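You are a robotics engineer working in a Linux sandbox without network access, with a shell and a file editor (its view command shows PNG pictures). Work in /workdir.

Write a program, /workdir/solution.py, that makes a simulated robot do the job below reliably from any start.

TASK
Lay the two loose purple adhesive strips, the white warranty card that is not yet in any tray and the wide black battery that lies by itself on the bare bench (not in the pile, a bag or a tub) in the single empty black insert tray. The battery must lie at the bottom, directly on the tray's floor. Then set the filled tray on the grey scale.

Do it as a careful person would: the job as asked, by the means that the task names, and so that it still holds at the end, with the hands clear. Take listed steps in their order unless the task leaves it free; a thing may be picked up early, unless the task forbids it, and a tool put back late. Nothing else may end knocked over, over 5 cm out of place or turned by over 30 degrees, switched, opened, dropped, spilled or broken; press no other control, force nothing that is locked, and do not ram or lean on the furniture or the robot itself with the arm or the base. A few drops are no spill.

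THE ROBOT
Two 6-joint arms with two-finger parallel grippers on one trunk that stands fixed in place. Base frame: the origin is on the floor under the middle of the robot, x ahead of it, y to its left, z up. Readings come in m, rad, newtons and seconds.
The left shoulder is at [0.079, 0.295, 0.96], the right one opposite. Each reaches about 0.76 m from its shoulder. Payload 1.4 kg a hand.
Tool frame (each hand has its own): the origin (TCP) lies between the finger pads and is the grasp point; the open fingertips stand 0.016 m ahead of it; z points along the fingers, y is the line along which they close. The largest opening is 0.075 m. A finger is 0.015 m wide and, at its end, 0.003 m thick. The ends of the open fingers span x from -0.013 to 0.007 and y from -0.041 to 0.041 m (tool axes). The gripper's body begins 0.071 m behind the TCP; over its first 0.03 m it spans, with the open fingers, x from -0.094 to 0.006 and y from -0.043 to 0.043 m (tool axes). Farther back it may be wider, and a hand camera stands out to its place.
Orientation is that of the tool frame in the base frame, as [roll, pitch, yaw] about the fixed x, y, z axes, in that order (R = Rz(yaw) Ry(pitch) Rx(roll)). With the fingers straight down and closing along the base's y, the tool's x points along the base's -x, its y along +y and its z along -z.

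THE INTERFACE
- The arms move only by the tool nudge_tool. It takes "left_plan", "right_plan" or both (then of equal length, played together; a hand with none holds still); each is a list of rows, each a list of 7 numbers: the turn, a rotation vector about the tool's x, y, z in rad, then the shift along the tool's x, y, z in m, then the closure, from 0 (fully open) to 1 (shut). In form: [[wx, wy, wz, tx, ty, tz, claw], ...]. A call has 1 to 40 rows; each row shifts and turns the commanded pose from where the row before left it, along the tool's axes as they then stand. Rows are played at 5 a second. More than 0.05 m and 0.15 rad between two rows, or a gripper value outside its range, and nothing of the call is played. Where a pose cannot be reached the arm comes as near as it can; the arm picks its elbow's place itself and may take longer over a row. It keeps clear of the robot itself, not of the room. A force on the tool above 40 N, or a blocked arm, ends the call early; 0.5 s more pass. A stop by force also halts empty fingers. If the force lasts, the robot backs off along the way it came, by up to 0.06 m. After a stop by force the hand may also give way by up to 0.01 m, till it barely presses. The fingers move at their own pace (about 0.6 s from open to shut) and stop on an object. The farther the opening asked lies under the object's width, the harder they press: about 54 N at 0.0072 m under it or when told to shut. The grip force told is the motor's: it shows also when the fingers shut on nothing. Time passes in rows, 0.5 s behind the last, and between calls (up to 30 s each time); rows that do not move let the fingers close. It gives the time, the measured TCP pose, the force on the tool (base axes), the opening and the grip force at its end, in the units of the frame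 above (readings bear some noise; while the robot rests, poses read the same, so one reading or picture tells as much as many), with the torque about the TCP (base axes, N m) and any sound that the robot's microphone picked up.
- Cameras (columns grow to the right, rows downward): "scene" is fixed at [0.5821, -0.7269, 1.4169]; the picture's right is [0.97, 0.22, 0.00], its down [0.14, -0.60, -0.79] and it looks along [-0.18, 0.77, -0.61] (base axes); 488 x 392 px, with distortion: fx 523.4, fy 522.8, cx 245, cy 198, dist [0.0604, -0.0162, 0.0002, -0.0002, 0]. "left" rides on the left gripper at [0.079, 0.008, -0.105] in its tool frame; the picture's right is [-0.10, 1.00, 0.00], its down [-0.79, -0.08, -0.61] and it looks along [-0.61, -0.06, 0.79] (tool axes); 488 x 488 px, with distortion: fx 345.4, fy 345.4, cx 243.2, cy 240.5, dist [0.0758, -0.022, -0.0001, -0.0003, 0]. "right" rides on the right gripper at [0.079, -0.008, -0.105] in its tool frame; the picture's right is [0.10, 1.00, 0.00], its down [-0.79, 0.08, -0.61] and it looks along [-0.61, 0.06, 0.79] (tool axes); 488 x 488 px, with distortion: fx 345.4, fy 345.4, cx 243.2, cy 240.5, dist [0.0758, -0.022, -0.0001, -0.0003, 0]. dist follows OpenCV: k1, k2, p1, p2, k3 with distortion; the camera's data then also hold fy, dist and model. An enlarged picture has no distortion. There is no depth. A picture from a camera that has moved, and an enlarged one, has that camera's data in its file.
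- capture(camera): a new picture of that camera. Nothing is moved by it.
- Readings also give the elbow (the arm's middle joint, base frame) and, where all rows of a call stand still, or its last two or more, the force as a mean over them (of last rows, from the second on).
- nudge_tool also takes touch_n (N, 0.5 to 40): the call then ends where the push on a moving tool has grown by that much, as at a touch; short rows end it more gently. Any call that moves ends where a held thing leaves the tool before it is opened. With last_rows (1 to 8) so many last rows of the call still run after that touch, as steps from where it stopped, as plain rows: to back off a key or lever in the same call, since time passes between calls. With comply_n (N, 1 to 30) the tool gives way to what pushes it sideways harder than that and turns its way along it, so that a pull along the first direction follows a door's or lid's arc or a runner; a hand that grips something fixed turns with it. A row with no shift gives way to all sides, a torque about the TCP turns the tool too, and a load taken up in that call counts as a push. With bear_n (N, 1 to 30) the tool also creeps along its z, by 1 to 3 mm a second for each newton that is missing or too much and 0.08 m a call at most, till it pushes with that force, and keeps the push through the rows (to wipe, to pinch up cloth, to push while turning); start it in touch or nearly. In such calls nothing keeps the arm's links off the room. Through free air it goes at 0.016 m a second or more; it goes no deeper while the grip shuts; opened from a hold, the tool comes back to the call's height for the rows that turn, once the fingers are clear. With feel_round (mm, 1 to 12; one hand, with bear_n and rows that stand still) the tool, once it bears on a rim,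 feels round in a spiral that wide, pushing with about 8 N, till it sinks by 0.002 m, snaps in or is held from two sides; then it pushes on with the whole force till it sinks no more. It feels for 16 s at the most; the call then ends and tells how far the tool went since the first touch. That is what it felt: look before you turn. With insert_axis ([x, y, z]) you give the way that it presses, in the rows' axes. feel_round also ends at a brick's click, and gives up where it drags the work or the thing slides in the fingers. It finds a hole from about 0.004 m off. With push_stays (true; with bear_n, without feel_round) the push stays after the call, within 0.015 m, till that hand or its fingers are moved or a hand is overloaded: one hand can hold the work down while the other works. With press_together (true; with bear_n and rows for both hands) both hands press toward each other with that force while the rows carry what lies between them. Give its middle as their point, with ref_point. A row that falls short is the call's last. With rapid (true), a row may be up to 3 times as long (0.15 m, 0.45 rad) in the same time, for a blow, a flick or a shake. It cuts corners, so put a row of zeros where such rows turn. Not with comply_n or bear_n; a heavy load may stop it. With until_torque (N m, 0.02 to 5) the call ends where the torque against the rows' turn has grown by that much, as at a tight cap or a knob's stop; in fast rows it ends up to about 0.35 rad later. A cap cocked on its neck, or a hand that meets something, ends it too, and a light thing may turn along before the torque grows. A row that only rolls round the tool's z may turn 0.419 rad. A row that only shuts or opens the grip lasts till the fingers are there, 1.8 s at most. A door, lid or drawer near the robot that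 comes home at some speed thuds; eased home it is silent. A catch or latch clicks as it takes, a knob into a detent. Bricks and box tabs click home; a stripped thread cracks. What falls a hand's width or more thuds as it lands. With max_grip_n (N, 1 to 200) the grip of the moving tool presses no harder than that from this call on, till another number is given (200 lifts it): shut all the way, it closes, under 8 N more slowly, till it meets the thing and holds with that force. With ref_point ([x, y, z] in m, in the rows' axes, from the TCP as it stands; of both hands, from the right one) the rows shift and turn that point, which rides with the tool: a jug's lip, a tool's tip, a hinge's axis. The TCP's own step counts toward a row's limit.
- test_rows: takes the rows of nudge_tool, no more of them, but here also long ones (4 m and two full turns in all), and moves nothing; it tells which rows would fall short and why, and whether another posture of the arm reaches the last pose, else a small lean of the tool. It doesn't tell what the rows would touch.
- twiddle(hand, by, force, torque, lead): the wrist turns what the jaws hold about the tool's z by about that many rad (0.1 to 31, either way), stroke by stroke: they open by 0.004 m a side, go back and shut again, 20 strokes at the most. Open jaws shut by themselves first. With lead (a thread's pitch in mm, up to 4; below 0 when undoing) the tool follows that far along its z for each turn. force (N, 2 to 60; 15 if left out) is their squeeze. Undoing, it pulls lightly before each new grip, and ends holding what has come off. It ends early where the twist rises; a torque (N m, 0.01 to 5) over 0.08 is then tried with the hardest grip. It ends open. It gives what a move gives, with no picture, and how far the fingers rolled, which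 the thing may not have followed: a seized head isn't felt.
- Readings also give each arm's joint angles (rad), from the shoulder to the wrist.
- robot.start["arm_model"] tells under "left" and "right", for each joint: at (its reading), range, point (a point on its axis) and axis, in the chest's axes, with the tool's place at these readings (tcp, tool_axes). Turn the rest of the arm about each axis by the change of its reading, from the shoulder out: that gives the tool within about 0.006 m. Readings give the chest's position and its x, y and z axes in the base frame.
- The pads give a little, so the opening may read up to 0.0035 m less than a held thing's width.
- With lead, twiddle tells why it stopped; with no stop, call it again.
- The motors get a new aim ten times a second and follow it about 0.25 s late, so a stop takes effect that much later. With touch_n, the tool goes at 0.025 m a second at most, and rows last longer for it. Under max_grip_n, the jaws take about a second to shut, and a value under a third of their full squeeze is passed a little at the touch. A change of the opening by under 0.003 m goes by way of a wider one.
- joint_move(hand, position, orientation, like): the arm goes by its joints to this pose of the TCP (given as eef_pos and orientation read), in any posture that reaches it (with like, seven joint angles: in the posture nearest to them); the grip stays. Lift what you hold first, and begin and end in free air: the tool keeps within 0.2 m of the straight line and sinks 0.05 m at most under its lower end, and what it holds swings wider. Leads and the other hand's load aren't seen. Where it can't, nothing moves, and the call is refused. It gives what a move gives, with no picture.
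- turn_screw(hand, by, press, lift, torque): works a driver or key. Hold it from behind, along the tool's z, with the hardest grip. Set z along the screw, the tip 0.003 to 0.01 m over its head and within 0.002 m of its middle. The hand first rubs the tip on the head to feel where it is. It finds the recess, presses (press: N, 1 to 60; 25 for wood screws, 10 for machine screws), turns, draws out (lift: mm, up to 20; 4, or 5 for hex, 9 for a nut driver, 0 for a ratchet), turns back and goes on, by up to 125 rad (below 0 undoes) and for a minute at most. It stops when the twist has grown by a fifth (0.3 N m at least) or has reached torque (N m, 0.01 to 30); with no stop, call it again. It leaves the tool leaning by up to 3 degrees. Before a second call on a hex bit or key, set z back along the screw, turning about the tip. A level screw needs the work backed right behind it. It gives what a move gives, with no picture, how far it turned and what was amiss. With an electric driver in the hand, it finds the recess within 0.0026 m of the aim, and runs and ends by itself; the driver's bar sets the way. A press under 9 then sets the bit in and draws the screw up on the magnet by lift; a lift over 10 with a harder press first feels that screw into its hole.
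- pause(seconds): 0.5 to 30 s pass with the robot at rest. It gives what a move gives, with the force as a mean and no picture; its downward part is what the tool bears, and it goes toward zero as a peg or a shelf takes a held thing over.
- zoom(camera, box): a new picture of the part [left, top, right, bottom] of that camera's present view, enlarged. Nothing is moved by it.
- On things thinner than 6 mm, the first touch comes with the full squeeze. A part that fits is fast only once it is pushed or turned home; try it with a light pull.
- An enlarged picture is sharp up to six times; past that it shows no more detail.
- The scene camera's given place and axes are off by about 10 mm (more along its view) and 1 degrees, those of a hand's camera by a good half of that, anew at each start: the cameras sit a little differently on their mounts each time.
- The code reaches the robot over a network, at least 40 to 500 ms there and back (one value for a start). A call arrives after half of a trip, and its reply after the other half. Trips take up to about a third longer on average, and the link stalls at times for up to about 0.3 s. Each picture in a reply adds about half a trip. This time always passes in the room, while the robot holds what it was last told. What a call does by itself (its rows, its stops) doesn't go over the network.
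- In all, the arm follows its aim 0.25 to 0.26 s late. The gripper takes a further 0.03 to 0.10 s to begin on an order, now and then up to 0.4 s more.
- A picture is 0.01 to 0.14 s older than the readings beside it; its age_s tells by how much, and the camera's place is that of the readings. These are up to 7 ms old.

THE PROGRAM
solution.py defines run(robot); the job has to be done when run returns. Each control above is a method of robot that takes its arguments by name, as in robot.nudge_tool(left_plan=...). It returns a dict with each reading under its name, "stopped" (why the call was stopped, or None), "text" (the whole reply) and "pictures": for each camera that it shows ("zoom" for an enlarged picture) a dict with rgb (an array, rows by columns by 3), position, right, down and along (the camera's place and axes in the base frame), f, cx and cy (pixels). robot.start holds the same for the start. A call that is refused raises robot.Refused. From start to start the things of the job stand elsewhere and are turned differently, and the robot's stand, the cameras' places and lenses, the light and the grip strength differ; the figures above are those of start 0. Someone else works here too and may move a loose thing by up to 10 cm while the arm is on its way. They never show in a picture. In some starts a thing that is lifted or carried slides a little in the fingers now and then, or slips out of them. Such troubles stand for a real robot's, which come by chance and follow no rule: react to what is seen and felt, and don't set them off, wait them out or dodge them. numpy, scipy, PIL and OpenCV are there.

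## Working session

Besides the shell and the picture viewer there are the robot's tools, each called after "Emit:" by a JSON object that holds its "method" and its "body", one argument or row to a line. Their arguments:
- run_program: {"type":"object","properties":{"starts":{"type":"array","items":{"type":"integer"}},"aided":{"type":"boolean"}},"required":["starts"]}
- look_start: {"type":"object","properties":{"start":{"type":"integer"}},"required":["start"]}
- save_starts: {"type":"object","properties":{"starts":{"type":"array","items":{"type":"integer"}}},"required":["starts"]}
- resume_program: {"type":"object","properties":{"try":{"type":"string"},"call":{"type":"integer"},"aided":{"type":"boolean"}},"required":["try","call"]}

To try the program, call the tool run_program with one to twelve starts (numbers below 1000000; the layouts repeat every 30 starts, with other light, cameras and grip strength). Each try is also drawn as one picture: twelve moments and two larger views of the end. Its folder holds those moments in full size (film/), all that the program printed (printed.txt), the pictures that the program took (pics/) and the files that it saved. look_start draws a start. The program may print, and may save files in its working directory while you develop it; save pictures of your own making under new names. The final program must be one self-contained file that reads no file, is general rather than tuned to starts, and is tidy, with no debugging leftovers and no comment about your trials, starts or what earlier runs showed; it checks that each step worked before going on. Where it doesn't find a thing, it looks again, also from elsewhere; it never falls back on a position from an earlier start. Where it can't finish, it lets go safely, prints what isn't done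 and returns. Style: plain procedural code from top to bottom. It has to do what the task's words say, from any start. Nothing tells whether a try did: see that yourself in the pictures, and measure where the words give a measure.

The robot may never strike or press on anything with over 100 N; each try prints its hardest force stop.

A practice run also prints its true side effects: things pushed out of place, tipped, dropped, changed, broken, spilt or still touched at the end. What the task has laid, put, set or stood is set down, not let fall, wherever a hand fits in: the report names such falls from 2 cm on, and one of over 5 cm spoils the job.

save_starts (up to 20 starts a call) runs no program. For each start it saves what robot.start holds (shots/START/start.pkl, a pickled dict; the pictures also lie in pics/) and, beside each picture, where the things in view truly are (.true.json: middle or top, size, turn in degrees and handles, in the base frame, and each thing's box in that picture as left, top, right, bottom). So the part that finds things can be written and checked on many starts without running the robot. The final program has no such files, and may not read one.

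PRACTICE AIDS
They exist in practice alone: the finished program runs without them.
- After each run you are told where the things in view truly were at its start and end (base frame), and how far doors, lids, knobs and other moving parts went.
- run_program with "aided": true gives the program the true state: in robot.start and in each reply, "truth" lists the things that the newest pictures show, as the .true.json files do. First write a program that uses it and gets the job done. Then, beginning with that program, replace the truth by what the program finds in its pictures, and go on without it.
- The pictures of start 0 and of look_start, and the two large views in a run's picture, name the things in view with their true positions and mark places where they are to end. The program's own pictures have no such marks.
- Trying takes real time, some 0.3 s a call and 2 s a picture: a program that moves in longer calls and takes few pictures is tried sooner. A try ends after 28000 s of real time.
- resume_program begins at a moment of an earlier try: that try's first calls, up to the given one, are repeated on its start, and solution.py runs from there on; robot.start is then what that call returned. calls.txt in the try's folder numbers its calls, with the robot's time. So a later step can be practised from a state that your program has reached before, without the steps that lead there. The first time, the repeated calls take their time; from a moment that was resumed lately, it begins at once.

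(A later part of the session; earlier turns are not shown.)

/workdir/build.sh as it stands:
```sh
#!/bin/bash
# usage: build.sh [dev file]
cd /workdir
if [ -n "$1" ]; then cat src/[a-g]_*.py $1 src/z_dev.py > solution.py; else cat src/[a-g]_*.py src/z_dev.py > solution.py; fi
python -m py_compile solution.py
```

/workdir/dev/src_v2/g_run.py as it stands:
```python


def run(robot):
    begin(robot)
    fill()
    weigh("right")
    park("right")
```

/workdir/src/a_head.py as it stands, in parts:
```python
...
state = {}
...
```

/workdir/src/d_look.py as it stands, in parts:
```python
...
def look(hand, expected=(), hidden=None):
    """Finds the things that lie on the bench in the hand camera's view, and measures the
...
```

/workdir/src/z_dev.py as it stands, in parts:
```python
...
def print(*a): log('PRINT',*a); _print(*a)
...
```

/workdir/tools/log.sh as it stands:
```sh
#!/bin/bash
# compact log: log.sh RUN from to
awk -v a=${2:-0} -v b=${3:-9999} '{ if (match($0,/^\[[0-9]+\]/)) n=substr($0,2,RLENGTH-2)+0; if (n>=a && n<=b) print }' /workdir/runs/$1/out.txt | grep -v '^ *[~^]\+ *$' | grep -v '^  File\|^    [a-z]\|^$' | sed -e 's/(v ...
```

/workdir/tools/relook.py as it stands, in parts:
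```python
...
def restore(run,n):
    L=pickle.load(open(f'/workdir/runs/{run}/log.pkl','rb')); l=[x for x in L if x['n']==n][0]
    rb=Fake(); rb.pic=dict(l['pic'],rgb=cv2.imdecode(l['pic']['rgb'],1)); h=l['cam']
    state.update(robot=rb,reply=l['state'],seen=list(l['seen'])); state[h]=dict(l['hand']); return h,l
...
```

```bash
cd /workdir && cat src/c_arm.py src/d_look.py
```

```text
# ---------------------------------------------------------------- arms

def foot(hand):
    return np.array([0.06, 0.3 if hand == "left" else -0.3, 0.96])


def bearing(hand, point):
    offset = point - foot(hand)
    return np.arctan2(offset[1], offset[0])


def joints_for(hand, tip, axes):
    """The six joint angles for a pose, and how far they stay from their limits."""
    upper, fore, wrist = 0.264, 0.2522, 0.074
    reach = tip - axes @ (TIP + [0.0438, 0, 0.1664]) - foot(hand)
    yaw = np.arctan2(reach[1], reach[0])
    rest = turn(-yaw * UP) @ axes @ turn([0, -np.pi / 2, 0])
    pitch = np.arctan2(-rest[2, 0], rest[0, 0])
    side = np.arcsin(np.clip(rest[1, 0], -1, 1))
    roll = np.arctan2(-rest[1, 2], rest[1, 1])
    out = np.hypot(reach[0], reach[1]) - 0.02 - wrist * np.cos(pitch)
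    down = -reach[2] - wrist * np.sin(pitch)
    elbow = np.arccos(np.clip((out ** 2 + down ** 2 - upper ** 2 - fore ** 2) / (2 * upper * fore), -1, 1))
    shoulder = np.arctan2(down, out) - np.arctan2(fore * np.sin(elbow), upper + fore * np.cos(elbow))
    bend = pitch - shoulder - elbow
    margin = min(elbow - 0.3, 2.7 - elbow, 1.536 - abs(bend - 0.24), 1.4 - abs(side), 2.05 - abs(roll))
    return np.array([yaw, shoulder, elbow, bend, side, roll]), margin


def reachable(hand, spot, heading, tilt, top=0.04):
    """Whether the hand can work at spot and above it, with some room for corrections."""
    axes = attitude(heading, tilt)
    ahead = 0.008 * along(bearing(hand, spot))
    return all(joints_for(hand, *as_read(hand, spot + ahead + rise * UP, axes))[1] > 0.08 for rise in (-0.02, top))


def reading(hand, name):
    return np.array(state["reply"][f"{hand}_{name}"])


def read_pose(hand):
    axes = Rotation.from_euler("xyz", reading(hand, "orientation")).as_matrix()
    return reading(hand, "eef_pos") + axes @ TIP, axes


def error(hand, tip):
    """How much higher the hand truly is than it reads, and how it leans, as its camera has
    last measured. The lean is kept in axes that turn with the arm."""
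    *lean, height = turn(bearing(hand, tip) * UP) @ state[hand]["error"]
    return height * UP, turn([*lean, 0])


def pose(hand):
    tip, axes = read_pose(hand)
    shift, lean = error(hand, tip)
    return tip + shift, lean @ axes


def as_read(hand, tip, axes):
    shift, lean = error(hand, tip)
    return tip - shift, lean.T @ axes


def send(hand, rows, **options):
    state["reply"] = state["robot"].nudge_tool(**{hand + "_plan": np.array(rows).tolist()}, **options)
    return state["reply"]["stopped"]


def claw(opening):
    return float(np.clip(1 - opening / WIDE, 0, 1))


def follow(hand, path, **options):
    """Moves by the steps of a path of poses. The steps add to the last command, so that
    a path from the measured pose also makes up for what the soft joints trail behind."""
    frames = [(tip - axes @ TIP, axes) for tip, axes in (as_read(hand, *step) for step in path)]
    rows = [[*turn_between(a, b), *(a.T @ (q - p)), claw(state[hand]["opening"])]
            for (p, a), (q, b) in zip(frames, frames[1:] + frames[-1:])]
    rows.append(rows[-1])
    for first in range(0, len(rows), 40):
        stopped = send(hand, rows[first:first + 40], **options)
        if stopped:
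            return stopped
    return None


def heading_of(hand, tip, axes):
    """The heading of a pose, counted from the arm's direction as the wrist turns."""
    ahead = bearing(hand, tip)
    return ahead + wrapped(np.arctan2(-axes[0, 1], axes[1, 1]) - ahead)


def straight(hand, start, end, step):
    """Poses along a straight way, closer together where the joints have to turn fast."""
    (p, a), (q, b) = start, end
    swing = heading_of(hand, q, b) - heading_of(hand, p, a)
    rest = turn_between(turn(swing * UP) @ a, b)

    def between(s):
        return p + s * (q - p), turn(s * swing * UP) @ a @ turn(s * rest)

    fine = np.linspace(0, 1, 31)
    joints = [joints_for(hand, *as_read(hand, *between(s)))[0][:4] for s in fine]
    even = max(np.linalg.norm(q - p) / step, (abs(swing) + np.linalg.norm(rest)) / min(0.12, 5 * step), 0.1)
    rows = np.r_[0, np.cumsum(np.maximum(np.abs(np.diff(joints, axis=0)).max(1) / (4.5 * step), even / 30))]
    return [between(s) for s in np.interp(np.linspace(0, rows[-1], int(rows[-1]) + 2), rows, fine)]


def go(hand, tip, axes, within=0.003, step=0.02):
    """Goes straight to a pose and corrects what is left. It stops short of pressing hard, and of
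    a straight elbow, which does not fold again. Tells whether it got there."""
    aim = tip
    while joints_for(hand, *as_read(hand, aim, axes))[0][2] < 0.3:
        aim = aim - 0.002 * along(bearing(hand, aim))
    for _ in range(5):
        stopped = follow(hand, straight(hand, pose(hand), (aim, axes), step))
        now, held = pose(hand)
        twist = 0.05 * np.linalg.norm(turn_between(held, axes))
        blocked = stopped and "held thing" not in stopped or pressure(hand) > 12
        if np.linalg.norm(now - aim) + twist < within or blocked or reading(hand, "joint angles")[3] < 0.25:
            break
    return np.linalg.norm(now - tip) + twist < within + 0.004


def rise(hand, height, step=0.01):
    """Goes straight up to a height over the bench, if the fingertips are under it."""
    tip, axes = pose(hand)
    if tip[2] < BENCH + height - 0.004:
        go(hand, at_height(tip, height), axes, 0.008, step)


def grip(hand, opening, step=WIDE):
    """Brings the fingers to an opening, by steps of the given size."""
    state[hand]["opening"] = opening
    for _ in range(3):
        now = float(reading(hand, "opening"))
        widths = np.linspace(now, opening, int(abs(opening - now) / step) + 2)[1:]
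        if not send(hand, [[0] * 6 + [claw(width)] for width in (*widths, opening)]):
            break


def yielding(hand, force):
    """The shift and turn that the command needs for the soft joints to press down with force."""
    tip, axes = read_pose(hand)
    angles = joints_for(hand, tip, axes)[0]
    steps = [(tip + 1e-5 * d[:3], turn(1e-5 * d[3:]) @ axes) for d in np.eye(6)]
    jacobian = np.linalg.pinv(np.array([joints_for(hand, *p)[0] - angles for p in steps]).T / 1e-5, 1e-3)
    change = jacobian @ (-force * jacobian[2] / [130, 130, 130, 60, 20, 20])
    return change[:3], change[3:]


def bear(hand, force, roll=np.zeros(3)):
    """Adds to the force with which the fingertips press down, and may roll them as well."""
    shift, twist = yielding(hand, force)
    tip, axes = pose(hand)
    follow(hand, [(tip + s * shift, turn(s * (twist + roll)) @ axes) for s in np.linspace(0, 1, 4)])


def pressure(hand):
    return float(reading(hand, "contact_force")[2])


def press_evenly(hand, force, heading):
    """Presses the open fingertips on the bench and rolls till both bear alike."""
    step, last = np.radians(1.0), 0
    for _ in range(12):
        now = pressure(hand)
        uneven = along(heading) @ reading(hand, "moment") / now / 0.039 if now > 0.6 * force else 0
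        if now > force - 1.5 and abs(uneven) < 0.4:
            break
        if uneven * last < 0:
            step *= 0.6
        last = uneven or last
        bear(hand, np.clip(force - now, -3, 6), along(heading) * step * np.clip(uneven, -1, 1))


def touch_down(hand, force):
    """Lowers what the hand holds till it rests."""
    for _ in range(12):
        if pressure(hand) > force:
            return
        bear(hand, 3)


def ease_off(hand):
    if pressure(hand) > 2:
        bear(hand, -pressure(hand))


# ---------------------------------------------------------------- looking

def hand_view(hand, with_load=True):
    """A new picture from the hand's camera, with the gripper's own outline marked."""
    view = view_of(state["robot"].capture(camera=hand)["pictures"][hand])
    if state[hand]["mount"] is None:
        return view
    tip, axes = pose(hand)
    view["eye"], view["axes"] = tip + axes @ state[hand]["mount"][0], axes @ state[hand]["mount"][1]
    half = float(reading(hand, "opening")) / 2
    finger = np.array([[0.001, 0, 0], [0.001, 0.003, 0], [-0.008, 0, 0], [-0.008, 0.003, 0],
                       [-0.045, -0.004, -0.075], [0.003, 0, -0.07], [0.003, 0.026, -0.06], [-0.04, 0.03, -0.075]])
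    for side in (-1, 1):
        hide(view, tip + (finger + [0, half, 0]) * [1, side, 1] @ axes.T)
    body = [[x, y, z] for x in (-0.1, 0.003) for y in (-0.07, 0.07) for z in (-0.077, -0.11)]
    hide(view, tip + np.array(body) @ axes.T)
    if with_load and state[hand]["holding"]:
        hide(view, tip + state[hand]["bulk"] @ axes.T)
    return view


def fingertip(excess, pixel):
    """The point of the dark wedge near pixel, in an image of how green each pixel has been."""
    left, top = int(pixel[0]) - 50, int(pixel[1]) - 45
    patch = cv2.resize(excess[top:top + 110, left:left + 100], None, fx=4, fy=4)
    finger, bench = np.percentile(patch[-40:], 15), np.median(patch[:80])
    dark = cv2.morphologyEx((patch < finger + 0.42 * (bench - finger)).astype(np.uint8),
                            cv2.MORPH_OPEN, np.ones((5, 5)))
    count, labels = cv2.connectedComponents(dark)
    if bench - finger < 14 or count < 2:
        return None
    rows, columns = np.nonzero(labels == np.bincount(labels[-1], minlength=count)[1:].argmax() + 1)
    point = rows.min()
    if not 20 < point < 380 or np.ptp(columns[rows < point + 16]) > 60 or np.ptp(columns[rows < point + 60]) > 120:
        return None
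    return np.array([left + columns[rows < point + 12].mean() / 4 - 0.4, top + point / 4 - 0.5])


def learn_mount(hand, views):
    """Works out where the camera sits on the hand from where it sees the open fingertips."""
    tip, axes = read_pose(hand)
    view = views[-1]
    excess = np.max([cv2.GaussianBlur(v["rgb"][..., 1] - v["rgb"][..., ::2].max(-1), (0, 0), 0.9) for v in views], 0)
    nominal = np.array([[0, -0.039, 0], [0, 0.039, 0]])
    pixels = [fingertip(excess, pixel) for pixel in project(view, tip + nominal @ axes.T)]
    if pixels[0] is None or pixels[1] is None:
        return
    rays = np.array([ray(view, pixel) for pixel in pixels]) @ axes
    eye = axes.T @ (view["eye"] - tip)
    middle = rays.mean(0)
    x = least_squares(lambda x: (eye + rays * x[4:, None] - x[:3] - nominal @ turn(x[3] * middle).T).ravel(),
                      [0, 0, 0, 0, 0.14, 0.14]).x
    if np.linalg.norm(x[:3]) < 0.025 and abs(x[3]) < 0.06:
        back = turn(-x[3] * middle)
        state[hand]["mount"] = back @ (eye - x[:3]), back @ axes.T @ view["axes"]


def same(a, b):
    return a["kind"] == b["kind"] and np.linalg.norm(a["at"] - b["at"]) < 0.025


def forget(thing):
    state["seen"] = [other for other in state["seen"] if not same(thing, other)]


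def remember(thing):
    forget(thing)
    state["seen"].insert(0, thing)


def credible(thing, change):
    """An outline must match the better, the more the hand has to lean for it. A thing that is
    only partly in view counts only where it has been seen before."""
    if thing["match"] < np.clip(0.45 + 3 * np.linalg.norm(change[:2]), 0.55, 0.88):
        return False
    known = any(same(thing, other) for other in state["seen"])
    return known or thing["match"] > 0.7 and thing["match"] * thing["shown"] > 0.55


def look(hand, expected=(), hidden=None):
    """Finds the things that lie on the bench in the hand camera's view, and measures the
    hand's error by them. Returns the corrected view and the things."""
    whole = hand_view(hand)
    view = dict(whole, free=whole["free"].copy())
    if hidden is not None:
        hide(view, hidden)
    tip = pose(hand)[0]
    radius = 0.08 + tip[2] - BENCH
    found = [face_front(view, tip, thing) if kind == "scale" else thing for kind in SHAPE
             for thing in candidates(view, kind, tip, radius + SHAPE[kind][0] / 2, LEAST[kind])]
    pool = [*expected, *sorted(found, key=lambda thing: -thing["score"])]
    while pool:
        things = []
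        for thing in pool:
            if all(outside(other, thing["at"]) > 0 and outside(thing, other["at"]) > 0 for other in things):
                things.append(thing)
        change, fitted = fit(view, tip, things)
        doubtful = [k for k, thing in enumerate(fitted) if not credible(thing, change)]
        if not doubtful:
            state[hand]["error"] = state[hand]["error"] + turn(-bearing(hand, tip) * UP) @ change
            state[hand]["errors"].append(state[hand]["error"])
            for thing in fitted:
                remember(thing)
            return leaned(whole, tip, change), fitted
        worst = things[min(doubtful, key=lambda k: fitted[k]["match"] * fitted[k]["shown"])]
        pool = [thing for thing in pool if thing is not worst]
    return whole, []


def overlook(hand, place, swivel=0.0):
    """Holds the hand's camera high over a place on the bench."""
    rise(hand, 0.05, 0.02)
    state[hand]["error"] = np.median(state[hand]["errors"], axis=0)
    ahead = bearing(hand, place)
    distance = np.linalg.norm((place - foot(hand))[:2])
    radius = np.clip(distance - 0.04, 0.27, 0.46)
    tip = at_height(foot(hand) + radius * along(ahead), 0.15)
    wanted = np.clip(np.arctan2(distance - radius + 0.076, 0.27) - 0.42, 0, 0.5)
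    for tilt in np.arange(wanted, 0.7, 0.05):
        if joints_for(hand, *as_read(hand, tip, attitude(ahead + swivel, tilt)))[1] > 0.2:
            break
    go(hand, tip, attitude(ahead + swivel, tilt), 0.025, 0.035)


def scene_sightings(picture, kind):
    return candidates(view_of(picture), kind, np.array([0.45, 0, 0]), 0.45, LEAST[kind])


def places_to_look(hand, kind):
    """Where a thing has been seen, then where the scene camera shows one, then all round."""
    yield from [thing["at"] for thing in state["seen"] if thing["kind"] == kind][:3]
    for picture in (state["robot"].start["pictures"]["scene"], None):
        picture = picture or state["robot"].capture(camera="scene")["pictures"]["scene"]
        yield from [thing["at"] for thing in scene_sightings(picture, kind)]
    inward = -1 if hand == "left" else 1
    for radius, degrees in ((0.35, 35), (0.48, 25), (0.48, 45), (0.6, 30), (0.6, 5), (0.45, 5), (0.35, 60)):
        yield foot(hand) + radius * along(inward * np.radians(degrees))


def park(hand):
    rise(hand, 0.1, 0.03)
    go(hand, at_height([0.28, 0.4 if hand == "left" else -0.4], 0.2), attitude(0, 0.1), 0.03, 0.04)


def get_ready(hand):
    """Opens a hand and turns it over the bench till its camera has seen both fingertips."""
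    grip(hand, WIDE)
    views = []
    for place in places_to_look(hand, "tray"):
        for swivel in (0.4, 0.0):
            overlook(hand, place, swivel)
            views.append(hand_view(hand))
        learn_mount(hand, views)
        if state[hand]["mount"] is not None:
            return
    raise Unfinished(f"the {hand} camera does not show the fingertips")


def work_with(hand):
    """Gets one hand ready for work, with the other out of its way."""
    if state["working"] != hand:
        state["working"] = hand
        park(OTHER[hand])
        if state[hand]["mount"] is None:
            get_ready(hand)
        find_tray(hand)
    return hand


def find(hand, kind):
    """Looks from one place after another till a thing of this kind is seen well. A full hand
    looks from either side, past what it holds."""
    for place in places_to_look(hand, kind):
        for side in (0.11, -0.11) if state[hand]["holding"] else (0, 0):
            overlook(hand, place + side * along(bearing(hand, place) + np.pi / 2))
            view, things = look(hand)
            thing = max((thing for thing in things if thing["kind"] == kind),
                        key=lambda thing: thing["shown"] * thing["score"], default=None)
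            if thing and thing["shown"] > 0.5 and thing.get("faced", True):
                return view, thing
            if thing:
                place = thing["at"]
            elif not side:
                break
    return None, None


def find_tray(hand):
    view, tray = find(hand, "tray")
    if tray is None:
        raise Unfinished("the tray is not to be seen")
    state["tray"] = tray
    return view


def sight_again(hand, thing):
    """The same thing as the hand's camera sees it now, or None if it is no longer there."""
    if thing.get("askew"):
        view = look(hand)[0]
        if thing["kind"] == "tray":
            return by_walls(view, thing["at"], 0.024)
        return by_print(view, thing, thing["at"], 0.02)
    remember(thing)
    near = [other for other in look(hand, [thing])[1] if same(thing, other)]
    return min(near, key=lambda other: np.linalg.norm(other["at"] - thing["at"]), default=None)
```

```bash
cd /workdir && cat src/e_fill.py
```

```text
# ---------------------------------------------------------------- filling the tray

def grasp_line(thing):
    """The heading, up to a half turn, at which the fingers close across a thing."""
    return thing["yaw"] + (np.pi / 2 if thing["kind"] == "strip" else 0)


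def toward(heading, line):
    """The direction of a line that is nearer to heading."""
    return heading + wrapped(line - heading, np.pi)


def headings_at(hand, thing, tilt):
    first = toward(bearing(hand, thing["at"]), grasp_line(thing))
    return [heading for heading in (first, first + np.pi) if reachable(hand, thing["at"], heading, tilt)]


def tilt_for(hand, thing, tray):
    """A lean of the fingers with which the hand reaches both a thing and the tray: as slight
    as may be, but so that the arm is not stretched straight."""
    tilts = [tilt for tilt in np.radians(np.arange(4, 45, 2))
             if headings_at(hand, thing, tilt) and headings_at(hand, tray, tilt)]
    return tilts[:3][-1] if tilts else None


def take_hold(hand, kind, corners):
    """Notes what the hand holds, and the room that this takes up in front of its camera."""
    tip, axes = pose(hand)
    state[hand].update(holding=kind, bulk=(corners - tip) @ axes)


def grips(hand):
    """Whether the fingers hold the battery or the tray's wall. A grip that has gone slack is renewed."""
    narrowest, widest = GRIPPED[state[hand]["holding"]]
    asked = state[hand]["opening"]
    if narrowest < reading(hand, "opening") < widest and reading(hand, "grasp_force") < 25:
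        grip(hand, asked + 0.004)
        grip(hand, asked)
    return narrowest < reading(hand, "opening") < widest and reading(hand, "grasp_force") > 8


def let_go(hand, opening, height=0.045):
    grip(hand, opening, 0.003)
    state[hand]["holding"] = None
    rise(hand, height)


def stand_by(hand, thing, heading, axes, force):
    """Stands the open fingertips on the bench at the middle of a thing's edges. As they shift
    under the load, and a sheet held off its middle springs out, that is checked by eye."""
    for _ in range(3):
        if not go(hand, at_height(thing["at"] - BITE * along(heading), 0.003), axes, 0.003, 0.008):
            return False
        press_evenly(hand, force, heading)
        if thing["kind"] == "battery":
            break
        unloaded = state[hand]["error"]
        seen = sight_again(hand, thing) or thing
        off = (seen["at"] - pose(hand)[0]) @ along(heading) - BITE
        state[hand]["error"] = unloaded
        if abs(off) < (0.0022 if thing["kind"] == "strip" else 0.005):
            break
        ease_off(hand)
        rise(hand, 0.009)
        thing = dict(thing, at=thing["at"] + off * along(heading))
    return True


def pick(hand, thing, tilt, force):
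    """Stands the fingertips on the bench either side of a thing, closes them on its edges
    and lifts it. A sheet bows up between them. Tells whether it has left the bench."""
    kind = thing["kind"]
    heading = headings_at(hand, thing, tilt)[0]
    grip(hand, WIDE)
    height = 0.036
    for _ in range(5):
        go(hand, at_height(thing["at"], height), attitude(heading, tilt), height / 6)
        seen = sight_again(hand, thing)
        if seen is None:
            return False
        shift = np.linalg.norm(seen["at"] - thing["at"]) + 0.05 * abs(wrapped(grasp_line(seen) - heading, np.pi))
        thing, heading = seen, toward(heading, grasp_line(seen))
        if height < 0.02 and shift < 0.006:
            break
        if shift < 0.015:
            height = 0.014
    else:
        return False
    axes = attitude(heading, tilt)
    if not stand_by(hand, thing, heading, axes, force):
        return False
    grip(hand, PINCH[kind] - (0.006 if thing.get("askew") else 0), 0.006 if kind == "battery" else 0.003)
    ease_off(hand)
    half_width = float(reading(hand, "opening")) / 2
    take_hold(hand, kind, box({"at": pose(hand)[0], "yaw": heading}, HELD[kind][0], half_width, 0, HELD[kind][1]))
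    go(hand, at_height(thing["at"], CARRY), axes, 0.008, 0.01)
    if grips(hand) if kind == "battery" else not left_behind(hand, thing):
        forget(thing)
        return True
    go(hand, at_height(thing["at"], 0.008), axes, 0.004, 0.01)
    let_go(hand, WIDE)
    return False


def left_behind(hand, thing):
    """Whether a sheet still lies flat under the lifted fingers."""
    view = hand_view(hand, False)
    fitted = fit(view, pose(hand)[0], [thing])[1][0]
    return fitted["match"] * fitted["shown"] > 0.6 and np.linalg.norm(fitted["at"] - thing["at"]) < 0.015


def line_up(hand, tilt, ahead):
    """Brings a full hand low over the tray, by way of a place from which its near end shows.
    Gives the spot under it and the heading there."""
    for _ in range(5):
        headings = headings_at(hand, state["tray"], tilt)
        if not headings:
            raise Unfinished("the tray is out of reach")
        last, heading = state["tray"], headings[0]
        go(hand, at_height(last["at"] - 0.04 * along(heading), CARRY), attitude(heading, tilt), 0.005)
        state["tray"] = sight_again(hand, last) or last
        if state["tray"] is last:
            find_tray(hand)
        elif np.linalg.norm(state["tray"]["at"] - last["at"]) < 0.015:
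            break
    else:
        raise Unfinished("the hand cannot be lined up with the tray")
    heading = toward(heading, state["tray"]["yaw"])
    spot = state["tray"]["at"] + ahead * along(heading)
    go(hand, at_height(spot, CARRY), attitude(heading, tilt), 0.005)
    seen = sight_again(hand, state["tray"]) or state["tray"]
    across = along(heading + np.pi / 2)
    return spot + across * np.clip((seen["at"] - spot) @ across, -0.008, 0.008), heading


def lay(hand, tilt, ahead):
    """Sets the battery on the tray's floor, or lets a sheet go just over what lies there,
    so that the fingertips drag nothing."""
    kind = state[hand]["holding"]
    spot, heading = line_up(hand, tilt, ahead)
    if kind != "battery" or grips(hand):
        go(hand, at_height(spot, 0.02), attitude(heading, tilt), 0.002, 0.008)
        go(hand, at_height(spot, 0.005 if kind == "battery" else 0.0115), attitude(heading, tilt), 0.0025, 0.005)
        if kind == "battery":
            touch_down(hand, 4)
    let_go(hand, RELEASE[kind])


def stroke(hand, spot, shift, height, pressed):
    """Draws the shut fingertips along from a spot by the tray: at a height, or pressed on what lies under it."""
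    tray = state["tray"]
    tilt = tilt_for(hand, dict(tray, at=spot), dict(tray, at=spot + shift))
    if tilt is None:
        raise Unfinished("what lies on the tray's rim is out of reach")
    axes = attitude(headings_at(hand, dict(tray, at=spot), tilt)[0], tilt)
    grip(hand, 0)
    go(hand, at_height(spot, CARRY), axes, 0.005)
    spot = spot + (sight_again(hand, tray) or tray)["at"] - tray["at"]
    go(hand, at_height(spot, height), axes, 0.002, 0.006)
    if pressed:
        touch_down(hand, 3)
    go(hand, pose(hand)[0] + shift, axes, 0.003, 0.005)
    ease_off(hand)
    rise(hand, 0.05)
    grip(hand, WIDE)


def front(points, way, depth):
    """The middle of those points that lie foremost along a way."""
    ahead = points @ way / np.linalg.norm(way)
    return points[ahead > ahead.max() - depth].mean(0)


def clear_rim(hand, kind, points):
    """Goes by the points of a thing that lie beyond the tray's rim. If they are most of it,
    drags it out on the open bench; if not, sweeps it in by its raised edge."""
    tray = state["tray"]
    length, width = SHAPE[kind][:2]
    middle = local(tray, points.mean(0))[:2]
    side = np.argmax(np.abs(middle) - np.divide(FLOOR, 2))
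    out = along(tray["yaw"] + side * np.pi / 2) * np.sign(middle[side])
    distance = outside(tray, points)
    within = 1 - len(points) * 1e-6 / (length * width)
    if within < 0.5:
        shift = out * (0.02 + max(within, 0) * length - distance.min())
        stroke(hand, front(points, out, 0.02), shift, 0.01, True)
    else:
        stroke(hand, front(points, out, 0.01) + 0.018 * out, -out * (distance.max() + 0.032), 0.0155, False)


def strips_shown(view, tray):
    purple = share(view, "purple", grid(tray["at"] + 0.006 * UP, tray["yaw"], *np.divide(FLOOR, 2), 0.001))
    return int(purple > 0.05) + int(purple > 0.135)


def count_inside(hand, thing):
    """Puts right what lies on the tray's rim or far off its middle. Gives how many things like this
    one then show on its floor, and the battery if it leans on the tray from outside."""
    kind = thing["kind"]
    for _ in range(5):
        view = find_tray(hand)
        tray = state["tray"]
        seen = None if kind == "strip" else by_print(view, thing, tray["at"], 0.15)
        points = top_of(seen) if seen else overhang(view, tray)
        if points is None or outside(tray, points).min() > 0.015:
            return strips_shown(view, tray) if kind == "strip" else 0, None
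        if seen:
            home = tray["at"] - seen["at"]
            on_floor = (np.abs(local(tray, points)[:, :2]) < (0.072, 0.0425)).all()
            if on_floor or kind == "card" and np.linalg.norm(home) < 0.008:
                return 1, None
            if outside(tray, seen["at"]) < (0.018 if kind == "battery" else -RIM):
                stroke(hand, front(points, home, 0.025), home, 0.012, True)
                continue
            if kind == "battery":
                return 0, seen
        clear_rim(hand, kind, points[outside(tray, points) > -RIM])
    raise Unfinished(f"the {kind} stays on the tray's rim")


def find_curled(hand, sheet):
    """Looks for a sheet that has lost its flat shape, on the way from its last place to the tray."""
    for part in (0, 0.4, -0.4):
        place = sheet["at"] + part * (state["tray"]["at"] - sheet["at"])
        overlook(hand, place)
        view = look(hand)[0]
        hide(view, box(state["tray"], 0.095, 0.052, 0, 0.013))
        seen = by_print(view, sheet, place, 0.1)
        if seen:
            return seen
    return None


def load(kind, places):
    """Lays things of a kind at places along the tray, till it shows them all, or none of those
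    laid is left outside: a sheet with its white side up does not show on the card."""
    hand = work_with("left")
    inside = laid = 0
    last = leaning = None
    for attempt in range(4 + 3 * len(places)):
        view, thing = (None, None) if leaning else find(hand, kind)
        last = with_print(view, thing) if thing else last
        thing = thing or leaning or last and find_curled(hand, last)
        if thing is None and laid >= len(places):
            return
        if thing is None:
            raise Unfinished(f"no loose {kind} is to be seen")
        tilt = tilt_for(hand, thing, state["tray"])
        if tilt is None:
            hand = work_with(OTHER[hand])
            continue
        if pick(hand, thing, tilt, 6 if attempt - laid < 2 else 9):
            lay(hand, tilt, places[inside])
            laid += 1
        inside, leaning = count_inside(hand, last)
        if inside >= len(places):
            return
    raise Unfinished(f"neither hand gets the {kind} into the tray")
```

```bash
cd /workdir && cat src/f_weigh.py src/g_run.py src/z_dev.py
```

```text
# ---------------------------------------------------------------- carrying the tray

def tub_points(view, centre):
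    """Points at the carried tray's height that the coloured tubs may take up."""
    points = grid(at_height(centre, 0.045), 0, 0.24, 0.24, 0.004)
    vivid = sample(view["vivid"] * view["free"], project(view, points)) > 0.5
    solid = cv2.morphologyEx(vivid.astype(np.uint8), cv2.MORPH_OPEN, np.ones((2, 2))) > 0
    return points[solid & (outside(state["tray"], points) > 0)]


def wall(centre, heading, side):
    """The middle of an end wall of the tray, which then lies across the heading."""
    return centre + side * WALL * along(heading + np.pi / 2)


def headings_round(hand, place):
    return bearing(hand, place) + np.radians(np.arange(-100, 101, 8))


def berths(scale, tubs, headings):
    """Places and headings for the tray on the scale, each with its cost: near the middle,
    and clear of the tare button and the tubs."""
    shifts = [np.zeros(3)] + [size * along(k * np.pi / 6) for size in (0.01, 0.02, 0.03) for k in range(12)]
    for heading in headings:
        for shift in shifts:
            tray = {"kind": "tray", "at": scale["at"] + shift, "yaw": heading + np.pi / 2}
            room = min(outside(tray, placed(scale, BUTTON)), outside(tray, tubs).min(initial=1)) - 0.01
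            if room > 0.004:
                yield (np.linalg.norm(shift) + 2.5 * max(0.018 - room, 0)) * 100, tray["at"], heading


def plan_carry(hand, ends, shunned):
    """Chooses the wall to hold, the fingers' heading and lean there, and one of the ends.
    A grasp that has failed comes last."""
    tray = state["tray"]
    first = toward(bearing(hand, tray["at"]), tray["yaw"] + np.pi / 2)
    for spare in (0.08, 0):
        grasps = [(side, heading, tilt) for side in (1, -1) for heading in (first, first + np.pi)
                  for tilt in np.radians(np.arange(10, 41, 5))
                  if reachable(hand, wall(tray["at"], heading, side), heading, tilt - spare)]
        options = [(cost + 2 * tilt + 0.4 * abs(wrapped(last - heading)) + 3 * shunned.count(side),
                    side, heading, tilt, goal, last) for cost, goal, last in ends for side, heading, tilt in grasps]
        for _, side, heading, tilt, goal, last in sorted(options, key=lambda option: option[0]):
            if reachable(hand, wall(goal, last, side) + 0.018 * UP, last, tilt - spare):
                return side, heading, tilt, goal, last
    raise Unfinished("the hand cannot reach both the tray and the scale")


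def take_tray(hand, side, heading, tilt):
    """Straddles an end wall of the tray, pinches it and lifts. Gives the heading there, or
    None if the hand does not hold the tray."""
    grip(hand, STRADDLE)
    tray, height = state["tray"], 0.05
    raised = SHAPE["scale"][2] if tray.get("askew") else 0
    for _ in range(5):
        go(hand, at_height(wall(tray["at"], heading, side), height + 2 * raised), attitude(heading, tilt), height / 8)
        seen = sight_again(hand, tray)
        if seen is None:
            return None
        shift = np.linalg.norm(seen["at"] - tray["at"])
        tray, heading = seen, toward(heading, seen["yaw"] + np.pi / 2)
        if height < 0.03 and shift < 0.006:
            break
        if shift < 0.015:
            height = 0.026
    else:
        return None
    spot = wall(tray["at"], heading, side)
    if not go(hand, at_height(spot, 0.005 + raised), attitude(heading, tilt), 0.002, 0.006):
        return None
    touch_down(hand, 3)
    grip(hand, 0, 0.006)
    take_hold(hand, "tray", box(tray, 0.097, 0.053, 0, 0.014))
    forget(tray)
    state["tray"] = tray
    for height in (0.014 + raised, LIFT):
        go(hand, at_height(spot, height), attitude(heading, tilt), 0.005, 0.006)
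        if not grips(hand):
            return None
    return heading


def move_tray(hand, side, tilt, centre, heading):
    """Carries the tray level to a place and heading, in short stages. Tells whether it is still held."""
    tip, axes = pose(hand)
    first = heading_of(hand, tip, axes)
    start = wall(tip, first, -side)
    swing = heading_of(hand, centre, attitude(heading, tilt)) - first
    count = int(max(np.linalg.norm((centre - start)[:2]) / 0.06, abs(swing) / 0.4)) + 1
    for s in np.linspace(0, 1, count + 1)[1:]:
        state["tray"] = {"kind": "tray", "at": at_height(start + s * (centre - start), 0),
                         "yaw": first + s * swing + np.pi / 2}
        arrived = go(hand, at_height(wall(state["tray"]["at"], first + s * swing, side), LIFT),
                     attitude(first + s * swing, tilt), 0.004, 0.012)
        if not grips(hand):
            return False
        if not arrived:
            raise Unfinished("the way to the scale is blocked")
    return True


def turning_place(hand, start, goal, tubs):
    """A place on the way where the tray can turn without touching a tub."""
    place = (start + goal) / 2
    for _ in range(12):
        if np.linalg.norm((tubs - place)[:, :2], axis=1).min(initial=1) > 0.125:
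            break
        place = place - 0.01 * along(bearing(hand, place))
    return place


def set_down(hand, height):
    """Lowers the tray till it rests and opens the fingers."""
    tip, axes = pose(hand)
    go(hand, at_height(tip, height + 0.006), axes, 0.002, 0.005)
    touch_down(hand, 3)
    let_go(hand, STRADDLE, height + 0.05)


def try_berth(hand, scale, side, tilt, goal, heading):
    """Looks at the scale from where the hand will set the tray down, as the tray will hide it
    then. Gives the berth and the scale as they show from there."""
    for height in (0.1, 0.06):
        go(hand, at_height(wall(goal, heading, side), height), attitude(heading, tilt), 0.01, 0.03)
        seen = sight_again(hand, scale)
        if seen is None:
            return (None, None) if height == 0.1 else (goal, scale)
        goal, scale = goal + seen["at"] - scale["at"], seen
    return goal, scale


def carry(hand, plan, tubs, error_at_goal):
    """Takes the tray, turns it on the way and brings it over its goal. Tells whether it is still held there."""
    side, heading, tilt, goal, last = plan
    heading = take_tray(hand, side, heading, tilt)
    if heading is None:
        return False
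    via = turning_place(hand, state["tray"]["at"], goal, tubs)
    if not (move_tray(hand, side, tilt, via, heading) and move_tray(hand, side, tilt, via, last)):
        return False
    state[hand]["error"] = error_at_goal
    return move_tray(hand, side, tilt, via, last) and move_tray(hand, side, tilt, goal, last)


def survey(hand, scale):
    """Looks at the tray where the hand has left it. Gives the tray, and whether it stands well on the scale."""
    grip(hand, WIDE)
    overlook(hand, state["tray"]["at"])
    view, things = look(hand, [scale], box(state["tray"], 0.1, 0.057, 0.018, 0.031))
    scale = next((thing for thing in things if same(thing, scale)), None)
    tray = by_walls(view, state["tray"]["at"], 0.08)
    return tray, bool(tray and scale and outside(scale, tray["at"]) < -0.03)


def fetch_back(hand, home, tubs):
    """Takes a tray that leans on the scale's edge back to a place on the open bench."""
    plan = plan_carry(hand, [(0, home, heading) for heading in headings_round(hand, home)], [])
    if carry(hand, plan, tubs, np.median(state[hand]["errors"], axis=0)):
        set_down(hand, 0)
    let_go(hand, STRADDLE)
    grip(hand, WIDE)


def weigh():
    hand = work_with("right")
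    home, shunned = state["tray"]["at"], []
    for _ in range(5):
        tubs = tub_points(find_tray(hand), state["tray"]["at"])
        view, scale = find(hand, "scale")
        if scale is None:
            raise Unfinished("the scale is not to be seen")
        tubs = np.vstack([tubs, tub_points(view, scale["at"])])
        ends = list(berths(scale, tubs, headings_round(hand, scale["at"])))
        side, heading, tilt, goal, last = plan_carry(hand, ends, shunned)
        goal, scale = try_berth(hand, scale, side, tilt, goal, last)
        if goal is None:
            continue
        error_at_berth = state[hand]["error"]
        find_tray(hand)
        if carry(hand, (side, heading, tilt, goal, last), tubs, error_at_berth):
            set_down(hand, SHAPE["scale"][2])
        elif not state[hand]["holding"]:
            shunned.append(side)
        let_go(hand, STRADDLE)
        for _ in range(3):
            tray, done = survey(hand, scale)
            if done:
                return
            if tray is None or outside(scale, top_of(tray)).min() > 0.01:
                break
            state["tray"] = tray
            fetch_back(hand, home, tubs)
    raise Unfinished("the tray does not stay in the hand")


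# ---------------------------------------------------------------- the job

def begin(robot):
    state.clear()
    state.update(robot=robot, reply=robot.start, seen=[], working=None)
    for hand in OTHER:
        state[hand] = {"mount": None, "error": np.zeros(3), "errors": [np.zeros(3)], "opening": WIDE, "holding": None}


def withdraw(hand):
    """Sets down what a hand still holds and takes it out of the way."""
    kind = state[hand]["holding"]
    if kind:
        touch_down(hand, 3)
        let_go(hand, RELEASE.get(kind, STRADDLE), 0.07)
    park(hand)


def run(robot):
    begin(robot)
    to_do = ["battery in the tray", "card in the tray", "strips in the tray", "tray on the scale"]
    try:
        for kind, places in (("battery", [0]), ("card", [0]), ("strip", [-0.017, 0.017])):
            load(kind, places)
            to_do.pop(0)
        weigh()
        print("The filled tray stands on the scale.")
    except (Unfinished, robot.Refused) as trouble:
        print(f"Stopped: {trouble}. Not done: {', '.join(to_do)}.")
    withdraw(state["working"])
# ================= development wrapper
import builtins, pickle, time, traceback
np.set_printoptions(precision=1, suppress=True, linewidth=200)
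LOG=[]; DEV={'n':0,'truth':{}, 'depth':0}
NAME={'insert tray':'tray','check scale':'scale','wide battery':'battery','warranty card':'card','adhesive strip':'strip'}
def log(*a):
    with open('out.txt','a') as f: builtins.print(f"[{DEV['n']}]"+' '*DEV['depth'],*a,file=f)
def fmt(x):
    if isinstance(x,dict) and 'kind' in x: return f"<{x['kind']} {x['at'][0]:.3f},{x['at'][1]:.3f} y{np.degrees(x['yaw']):.0f} s{x.get('score',0):.2f} m{x.get('match',0):.2f} v{x.get('shown',0):.1f}>"
    if isinstance(x,dict): return 'view' if 'rgb' in x else '{'+' '.join(f'{k}={fmt(v)}' for k,v in x.items())+'}'
    if isinstance(x,(list,tuple)): return '('+' '.join(fmt(y) for y in x)+')'
    if isinstance(x,np.ndarray): return 'R' if x.ndim>1 else '['+','.join(f'{v:.3f}' for v in x)+']'
    if isinstance(x,float): return f'{x:.3f}'
    return str(x)
def truth_now():
    out=[]
    for t in DEV.get('last',[]):
        k=NAME.get(t['name'])
        if k and k!='scale': out.append(f"{k[:4]}{t['centre']}"+(f" y{t['yaw']:.0f} t{t['tilt']}" if 'tilt' in t else f" top{t['top_z']}"))
    return ' '.join(out)
class Spy:
    def __init__(s,r):
        s.r=r; s.Refused=r.Refused; s.start=dict(r.start)
        if 'scene' not in s.start.get('pictures',{}): s.start['pictures']=r.capture(camera='scene')['pictures']
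    def __getattr__(s,name):
        def call(**kw):
            out=getattr(s.r,name)(**kw); DEV['n']+=1
            if out.get('truth'): DEV['last']=out['truth']
            if out.get('stopped'): log('STOPPED',out['stopped'][:110])
            if name=='capture':
                h=kw['camera']; p=dict(out['pictures'][h]); p['rgb']=cv2.imencode('.png',p['rgb'])[1]
                LOG.append(dict(n=DEV['n'],cam=h,pic=p,state={k:v for k,v in state['reply'].items() if k not in('pictures','text','truth','arm_model')},truth=out.get('truth'),hand={k:(list(v) if k=='errors' else v) for k,v in state.get(h,{}).items()},seen=list(state['seen']),tray=state.get('tray')))
            return out
        return call
def hs(h):
    tip,ax=pose(h); return f"tip={fmt(tip-BENCH*UP)} Fz={pressure(h):.1f} w={float(reading(h,'opening')):.4f} g={float(reading(h,'grasp_force')):.0f}"
def trace(name,before=False,after=None):
    if name not in globals(): return
    f=globals()[name]
    def g(*a,**k):
        if before: log('>',name,fmt(a)); DEV['depth']+=1
        try: r=f(*a,**k)
        finally:
            if before: DEV['depth']-=1
        extra=after(a,r) if after else ''
        if extra is not None: log('<',name,'' if before else fmt([x for x in a if not isinstance(x,(dict,list))]),'=',fmt(r),extra)
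        return r
    globals()[name]=g
for n in('find',): trace(n,True)
for n in('pick','lay','load','take_tray','move_tray','set_down','weigh','stroke','fetch_back'): trace(n,True,lambda a,r:'\n        TRUTH '+truth_now())
trace('look',after=lambda a,r:f"lean={np.degrees(state[a[0]]['error'][:2])} sag={state[a[0]]['error'][2]*1000:.1f} h={(pose(a[0])[0][2]-BENCH)*1000:.0f}")
trace('go',after=lambda a,r:None if r else 'MISS '+hs(a[0]))
for n in('press_evenly','touch_down','grips','left_behind'): trace(n,after=lambda a,r:hs(a[0]))
trace('learn_mount',after=lambda a,r:fmt(state[a[0]]['mount']))
for n in('plan_carry','tilt_for','turning_place','count_inside','try_berth','survey','by_walls','find_curled','stand_by'): trace(n)
trace('by_print',after=lambda a,r:fmt(local(state['tray'],r['at'])) if r else '')
trace('overhang',after=lambda a,r:None if r is None else f"{len(r)} {fmt(local(a[1],r.mean(0)))}")
_move_tray=move_tray
def move_tray(hand,*a):
    r=_move_tray(hand,*a); hand_view(hand); return r
_print=builtins.print
def print(*a): log('PRINT',*a); _print(*a)
_run=run
def run(robot):
    t0=time.process_time()
    try: _run(Spy(robot))
    except Exception: log(traceback.format_exc()[-900:]); builtins.print('EXC')
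    finally: log('END cpu',round(time.process_time()-t0),truth_now()); pickle.dump(LOG,open('log.pkl','wb'))
```

```bash
cd /workdir && ./build.sh && cat tools/relook.py && tools/log.sh 039_start41 185 215 220
```

```text
import pickle,sys
exec(open('/workdir/solution.py').read().split('# ================= development')[0])
sys.path.insert(0,'/workdir/tools'); from sheet import sheet
np.set_printoptions(precision=3,suppress=True,linewidth=200)
class Fake:
    def capture(self,camera): return {'pictures':{camera:self.pic}}
def restore(run,n):
    L=pickle.load(open(f'/workdir/runs/{run}/log.pkl','rb')); l=[x for x in L if x['n']==n][0]
    rb=Fake(); rb.pic=dict(l['pic'],rgb=cv2.imdecode(l['pic']['rgb'],1)); h=l['cam']
    state.update(robot=rb,reply=l['state'],seen=list(l['seen'])); state[h]=dict(l['hand']); return h,l
if __name__=='__main__':
    ims=[]
    for n in sys.argv[2:]:
        h,l=restore(*((n.split(":")[0],int(n.split(":")[1])) if ":" in n else (sys.argv[1],int(n)))); v=hand_view(h); tip,_=pose(h)
        im=(v['rgb']*(0.6+0.7*v['free'][...,None])).clip(0,255).astype(np.uint8)
        for kind in SHAPE:
            for c in candidates(v,kind,tip,0.08+tip[2]-BENCH+SHAPE[kind][0]/2,LEAST[kind]-0.2):
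                if kind=='scale': c=face_button(v,c)
                ch,(f,)=fit(v,tip,[c]); print(n,kind,c['at'][:2],round(np.degrees(c['yaw'])),round(c['score'],2),'fit',np.degrees(ch[:2]),round(ch[2]*1000,1),round(f['match'],2),round(f['shown'],2),f.get('button',''))
                if c['score']>LEAST[kind]:
                    for p in project(leaned(v,tip,ch),placed(f,silhouette(f,v['eye'])[0])): cv2.circle(im,tuple(int(x) for x in p.clip(-99,999)),1,(255,0,0),-1)
        ims.append(im)
    sheet(ims,min(3,len(ims)),'/workdir/view/m.png')
[185] < look (<tray .397,.037 y135 s1.06 m0.91 v0.8>)) lean=[-0.6 1.4] sag=1.7 h=163
[185] < find = <tray .397,.037 y135 s1.06 m0.91 v0.8>) 
[185] < count_inside (2 None) 
[185] < load = None 
 TRUTH batt[.403,0.05,.764] y-45 t0 stri[.385,.054,.767] stri[.409,.029,.767] card[.396,.046,.766] tray[.396,.042,.767] y-45 t0
[185] > weigh ()
[191] < learn_mount None ([.066,.000,-.113] R)
[191] > find (right tray)
[193] < look (<tray .398,.050 y135 s1.07 m0.83 v1.0>)) lean=[ 1.7 -1.7] sag=0.3 h=150
[193] < find = <tray .398,.050 y135 s1.07 m0.83 v1.0>) 
[193] > find (right tray)
[195] < look (<tray .398,.045 y136 s1.08 m0.97 v1.0>)) lean=[-0.1 -0.2] sag=1.1 h=151
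[195] < find = <tray .398,.045 y136 s1.08 m0.97 v1.0>) 
[195] > find (right scale)
[197] < look (<scale .659,-.332 y348 s0.84 m0.96 v1.0>)) lean=[ 0.3 -1.2] sag=2.7 h=156
[197] < find = <scale .659,-.332 y348 s0.84 m0.96 v1.0>) 
[197] < plan_carry (1 .799 .524 [.659,-.332,.760] .715) 
[199] < look ()) lean=[ 0.3 -1.2] sag=2.7 h=98
[199] < try_berth (None None) 
[199] > find (right tray)
[201] < look (<tray .398,.048 y135 s1.08 m0.92 v1.0>)) lean=[ 1. -1.1] sag=0.8 h=151
[201] < find = <tray .398,.048 y135 s1.08 m0.92 v1.0>) 
[201] > find (right scale)
[203] < look (<scale .659,-.332 y348 s0.91 m0.96 v0.9>)) lean=[ 0.4 -1.3] sag=2.7 h=159
[203] < find = <scale .659,-.332 y348 s0.91 m0.96 v0.9>) 
[203] < plan_carry (1 .794 .524 [.659,-.332,.760] .715) 
[205] < look ()) lean=[ 0.4 -1.3] sag=2.7 h=99
[205] < try_berth (None None) 
[205] > find (right tray)
[207] < look (<tray .396,.052 y135 s1.08 m0.94 v1.0>)) lean=[ 2.2 -1.7] sag=0.3 h=149
[207] < find = <tray .396,.052 y135 s1.08 m0.94 v1.0>) 
[207] > find (right scale)
[209] < look (<scale .659,-.332 y348 s0.90 m0.96 v1.0>)) lean=[ 0.4 -1.3] sag=2.7 h=155
[209] < find = <scale .659,-.332 y348 s0.90 m0.96 v1.0>) 
[209] < plan_carry (1 .794 .524 [.659,-.332,.760] .714) 
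[211] < look ()) lean=[ 0.4 -1.3] sag=2.7 h=101
[211] < try_berth (None None) 
[211] > find (right tray)
[213] < look (<tray .399,.044 y136 s1.06 m0.97 v1.0>)) lean=[-0.1 -0.3] sag=1.0 h=151
[213] < find = <tray .399,.044 y136 s1.06 m0.97 v1.0>) 
[213] > find (right scale)
[215] < look (<scale .659,-.333 y348 s0.91 m0.96 v0.9>)) lean=[ 0.3 -1.2] sag=2.7 h=154
[215] < find = <scale .659,-.333 y348 s0.91 m0.96 v0.9>) 
[215] < plan_carry (1 .798 .524 [.659,-.333,.760] .713) 
```

```bash
cd /workdir && cat > /tmp/t41.py <<'E'
import sys; sys.path.insert(0,'/workdir/tools')
import relook; from relook import *
h,l=restore('039_start41',199)
sc=[t for t in state['seen'] if t['kind']=='scale'][0]
_fit=relook.fit
def fit2(view,pivot,things):
    r=_fit(view,pivot,things)
    print('fit',np.degrees(r[0][:2]),round(r[0][2]*1000,1),[(t['kind'],t['at'][:2],round(np.degrees(t['yaw'])),round(t['match'],2),round(t['shown'],2),round(t.get('score',0),2)) for t in r[1]])
    return r
relook.fit=fit2
print(sc['at'],np.degrees(sc['yaw']))
print(relook.look(h,[sc])[1])
E
python /tmp/t41.py
```

```text
[ 0.659 -0.332  0.76 ] 348.2172238175767
fit [0.232 0.705] -0.9 [('scale', array([ 0.658, -0.327]), 168, np.float64(1.0), np.float64(0.38), 0.92)]
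fit [ 6.426 -6.633] -20.6 [('scale', array([ 0.661, -0.327]), 354, np.float64(0.81), np.float64(0.37), 0.84), ('tray', array([ 0.853, -0.115]), 138, np.float64(0.77), np.float64(0.7), 0.57)]
fit [ 6.571 -6.364] -19.6 [('scale', array([ 0.661, -0.326]), 354, np.float64(0.76), np.float64(0.37), 0.92), ('tray', array([ 0.853, -0.115]), 137, np.float64(0.77), np.float64(0.7), 0.57)]
fit [ 6.708 -6.709] -22.5 [('tray', array([ 0.851, -0.116]), 138, np.float64(0.76), np.float64(0.7), 0.57)]
[]
```

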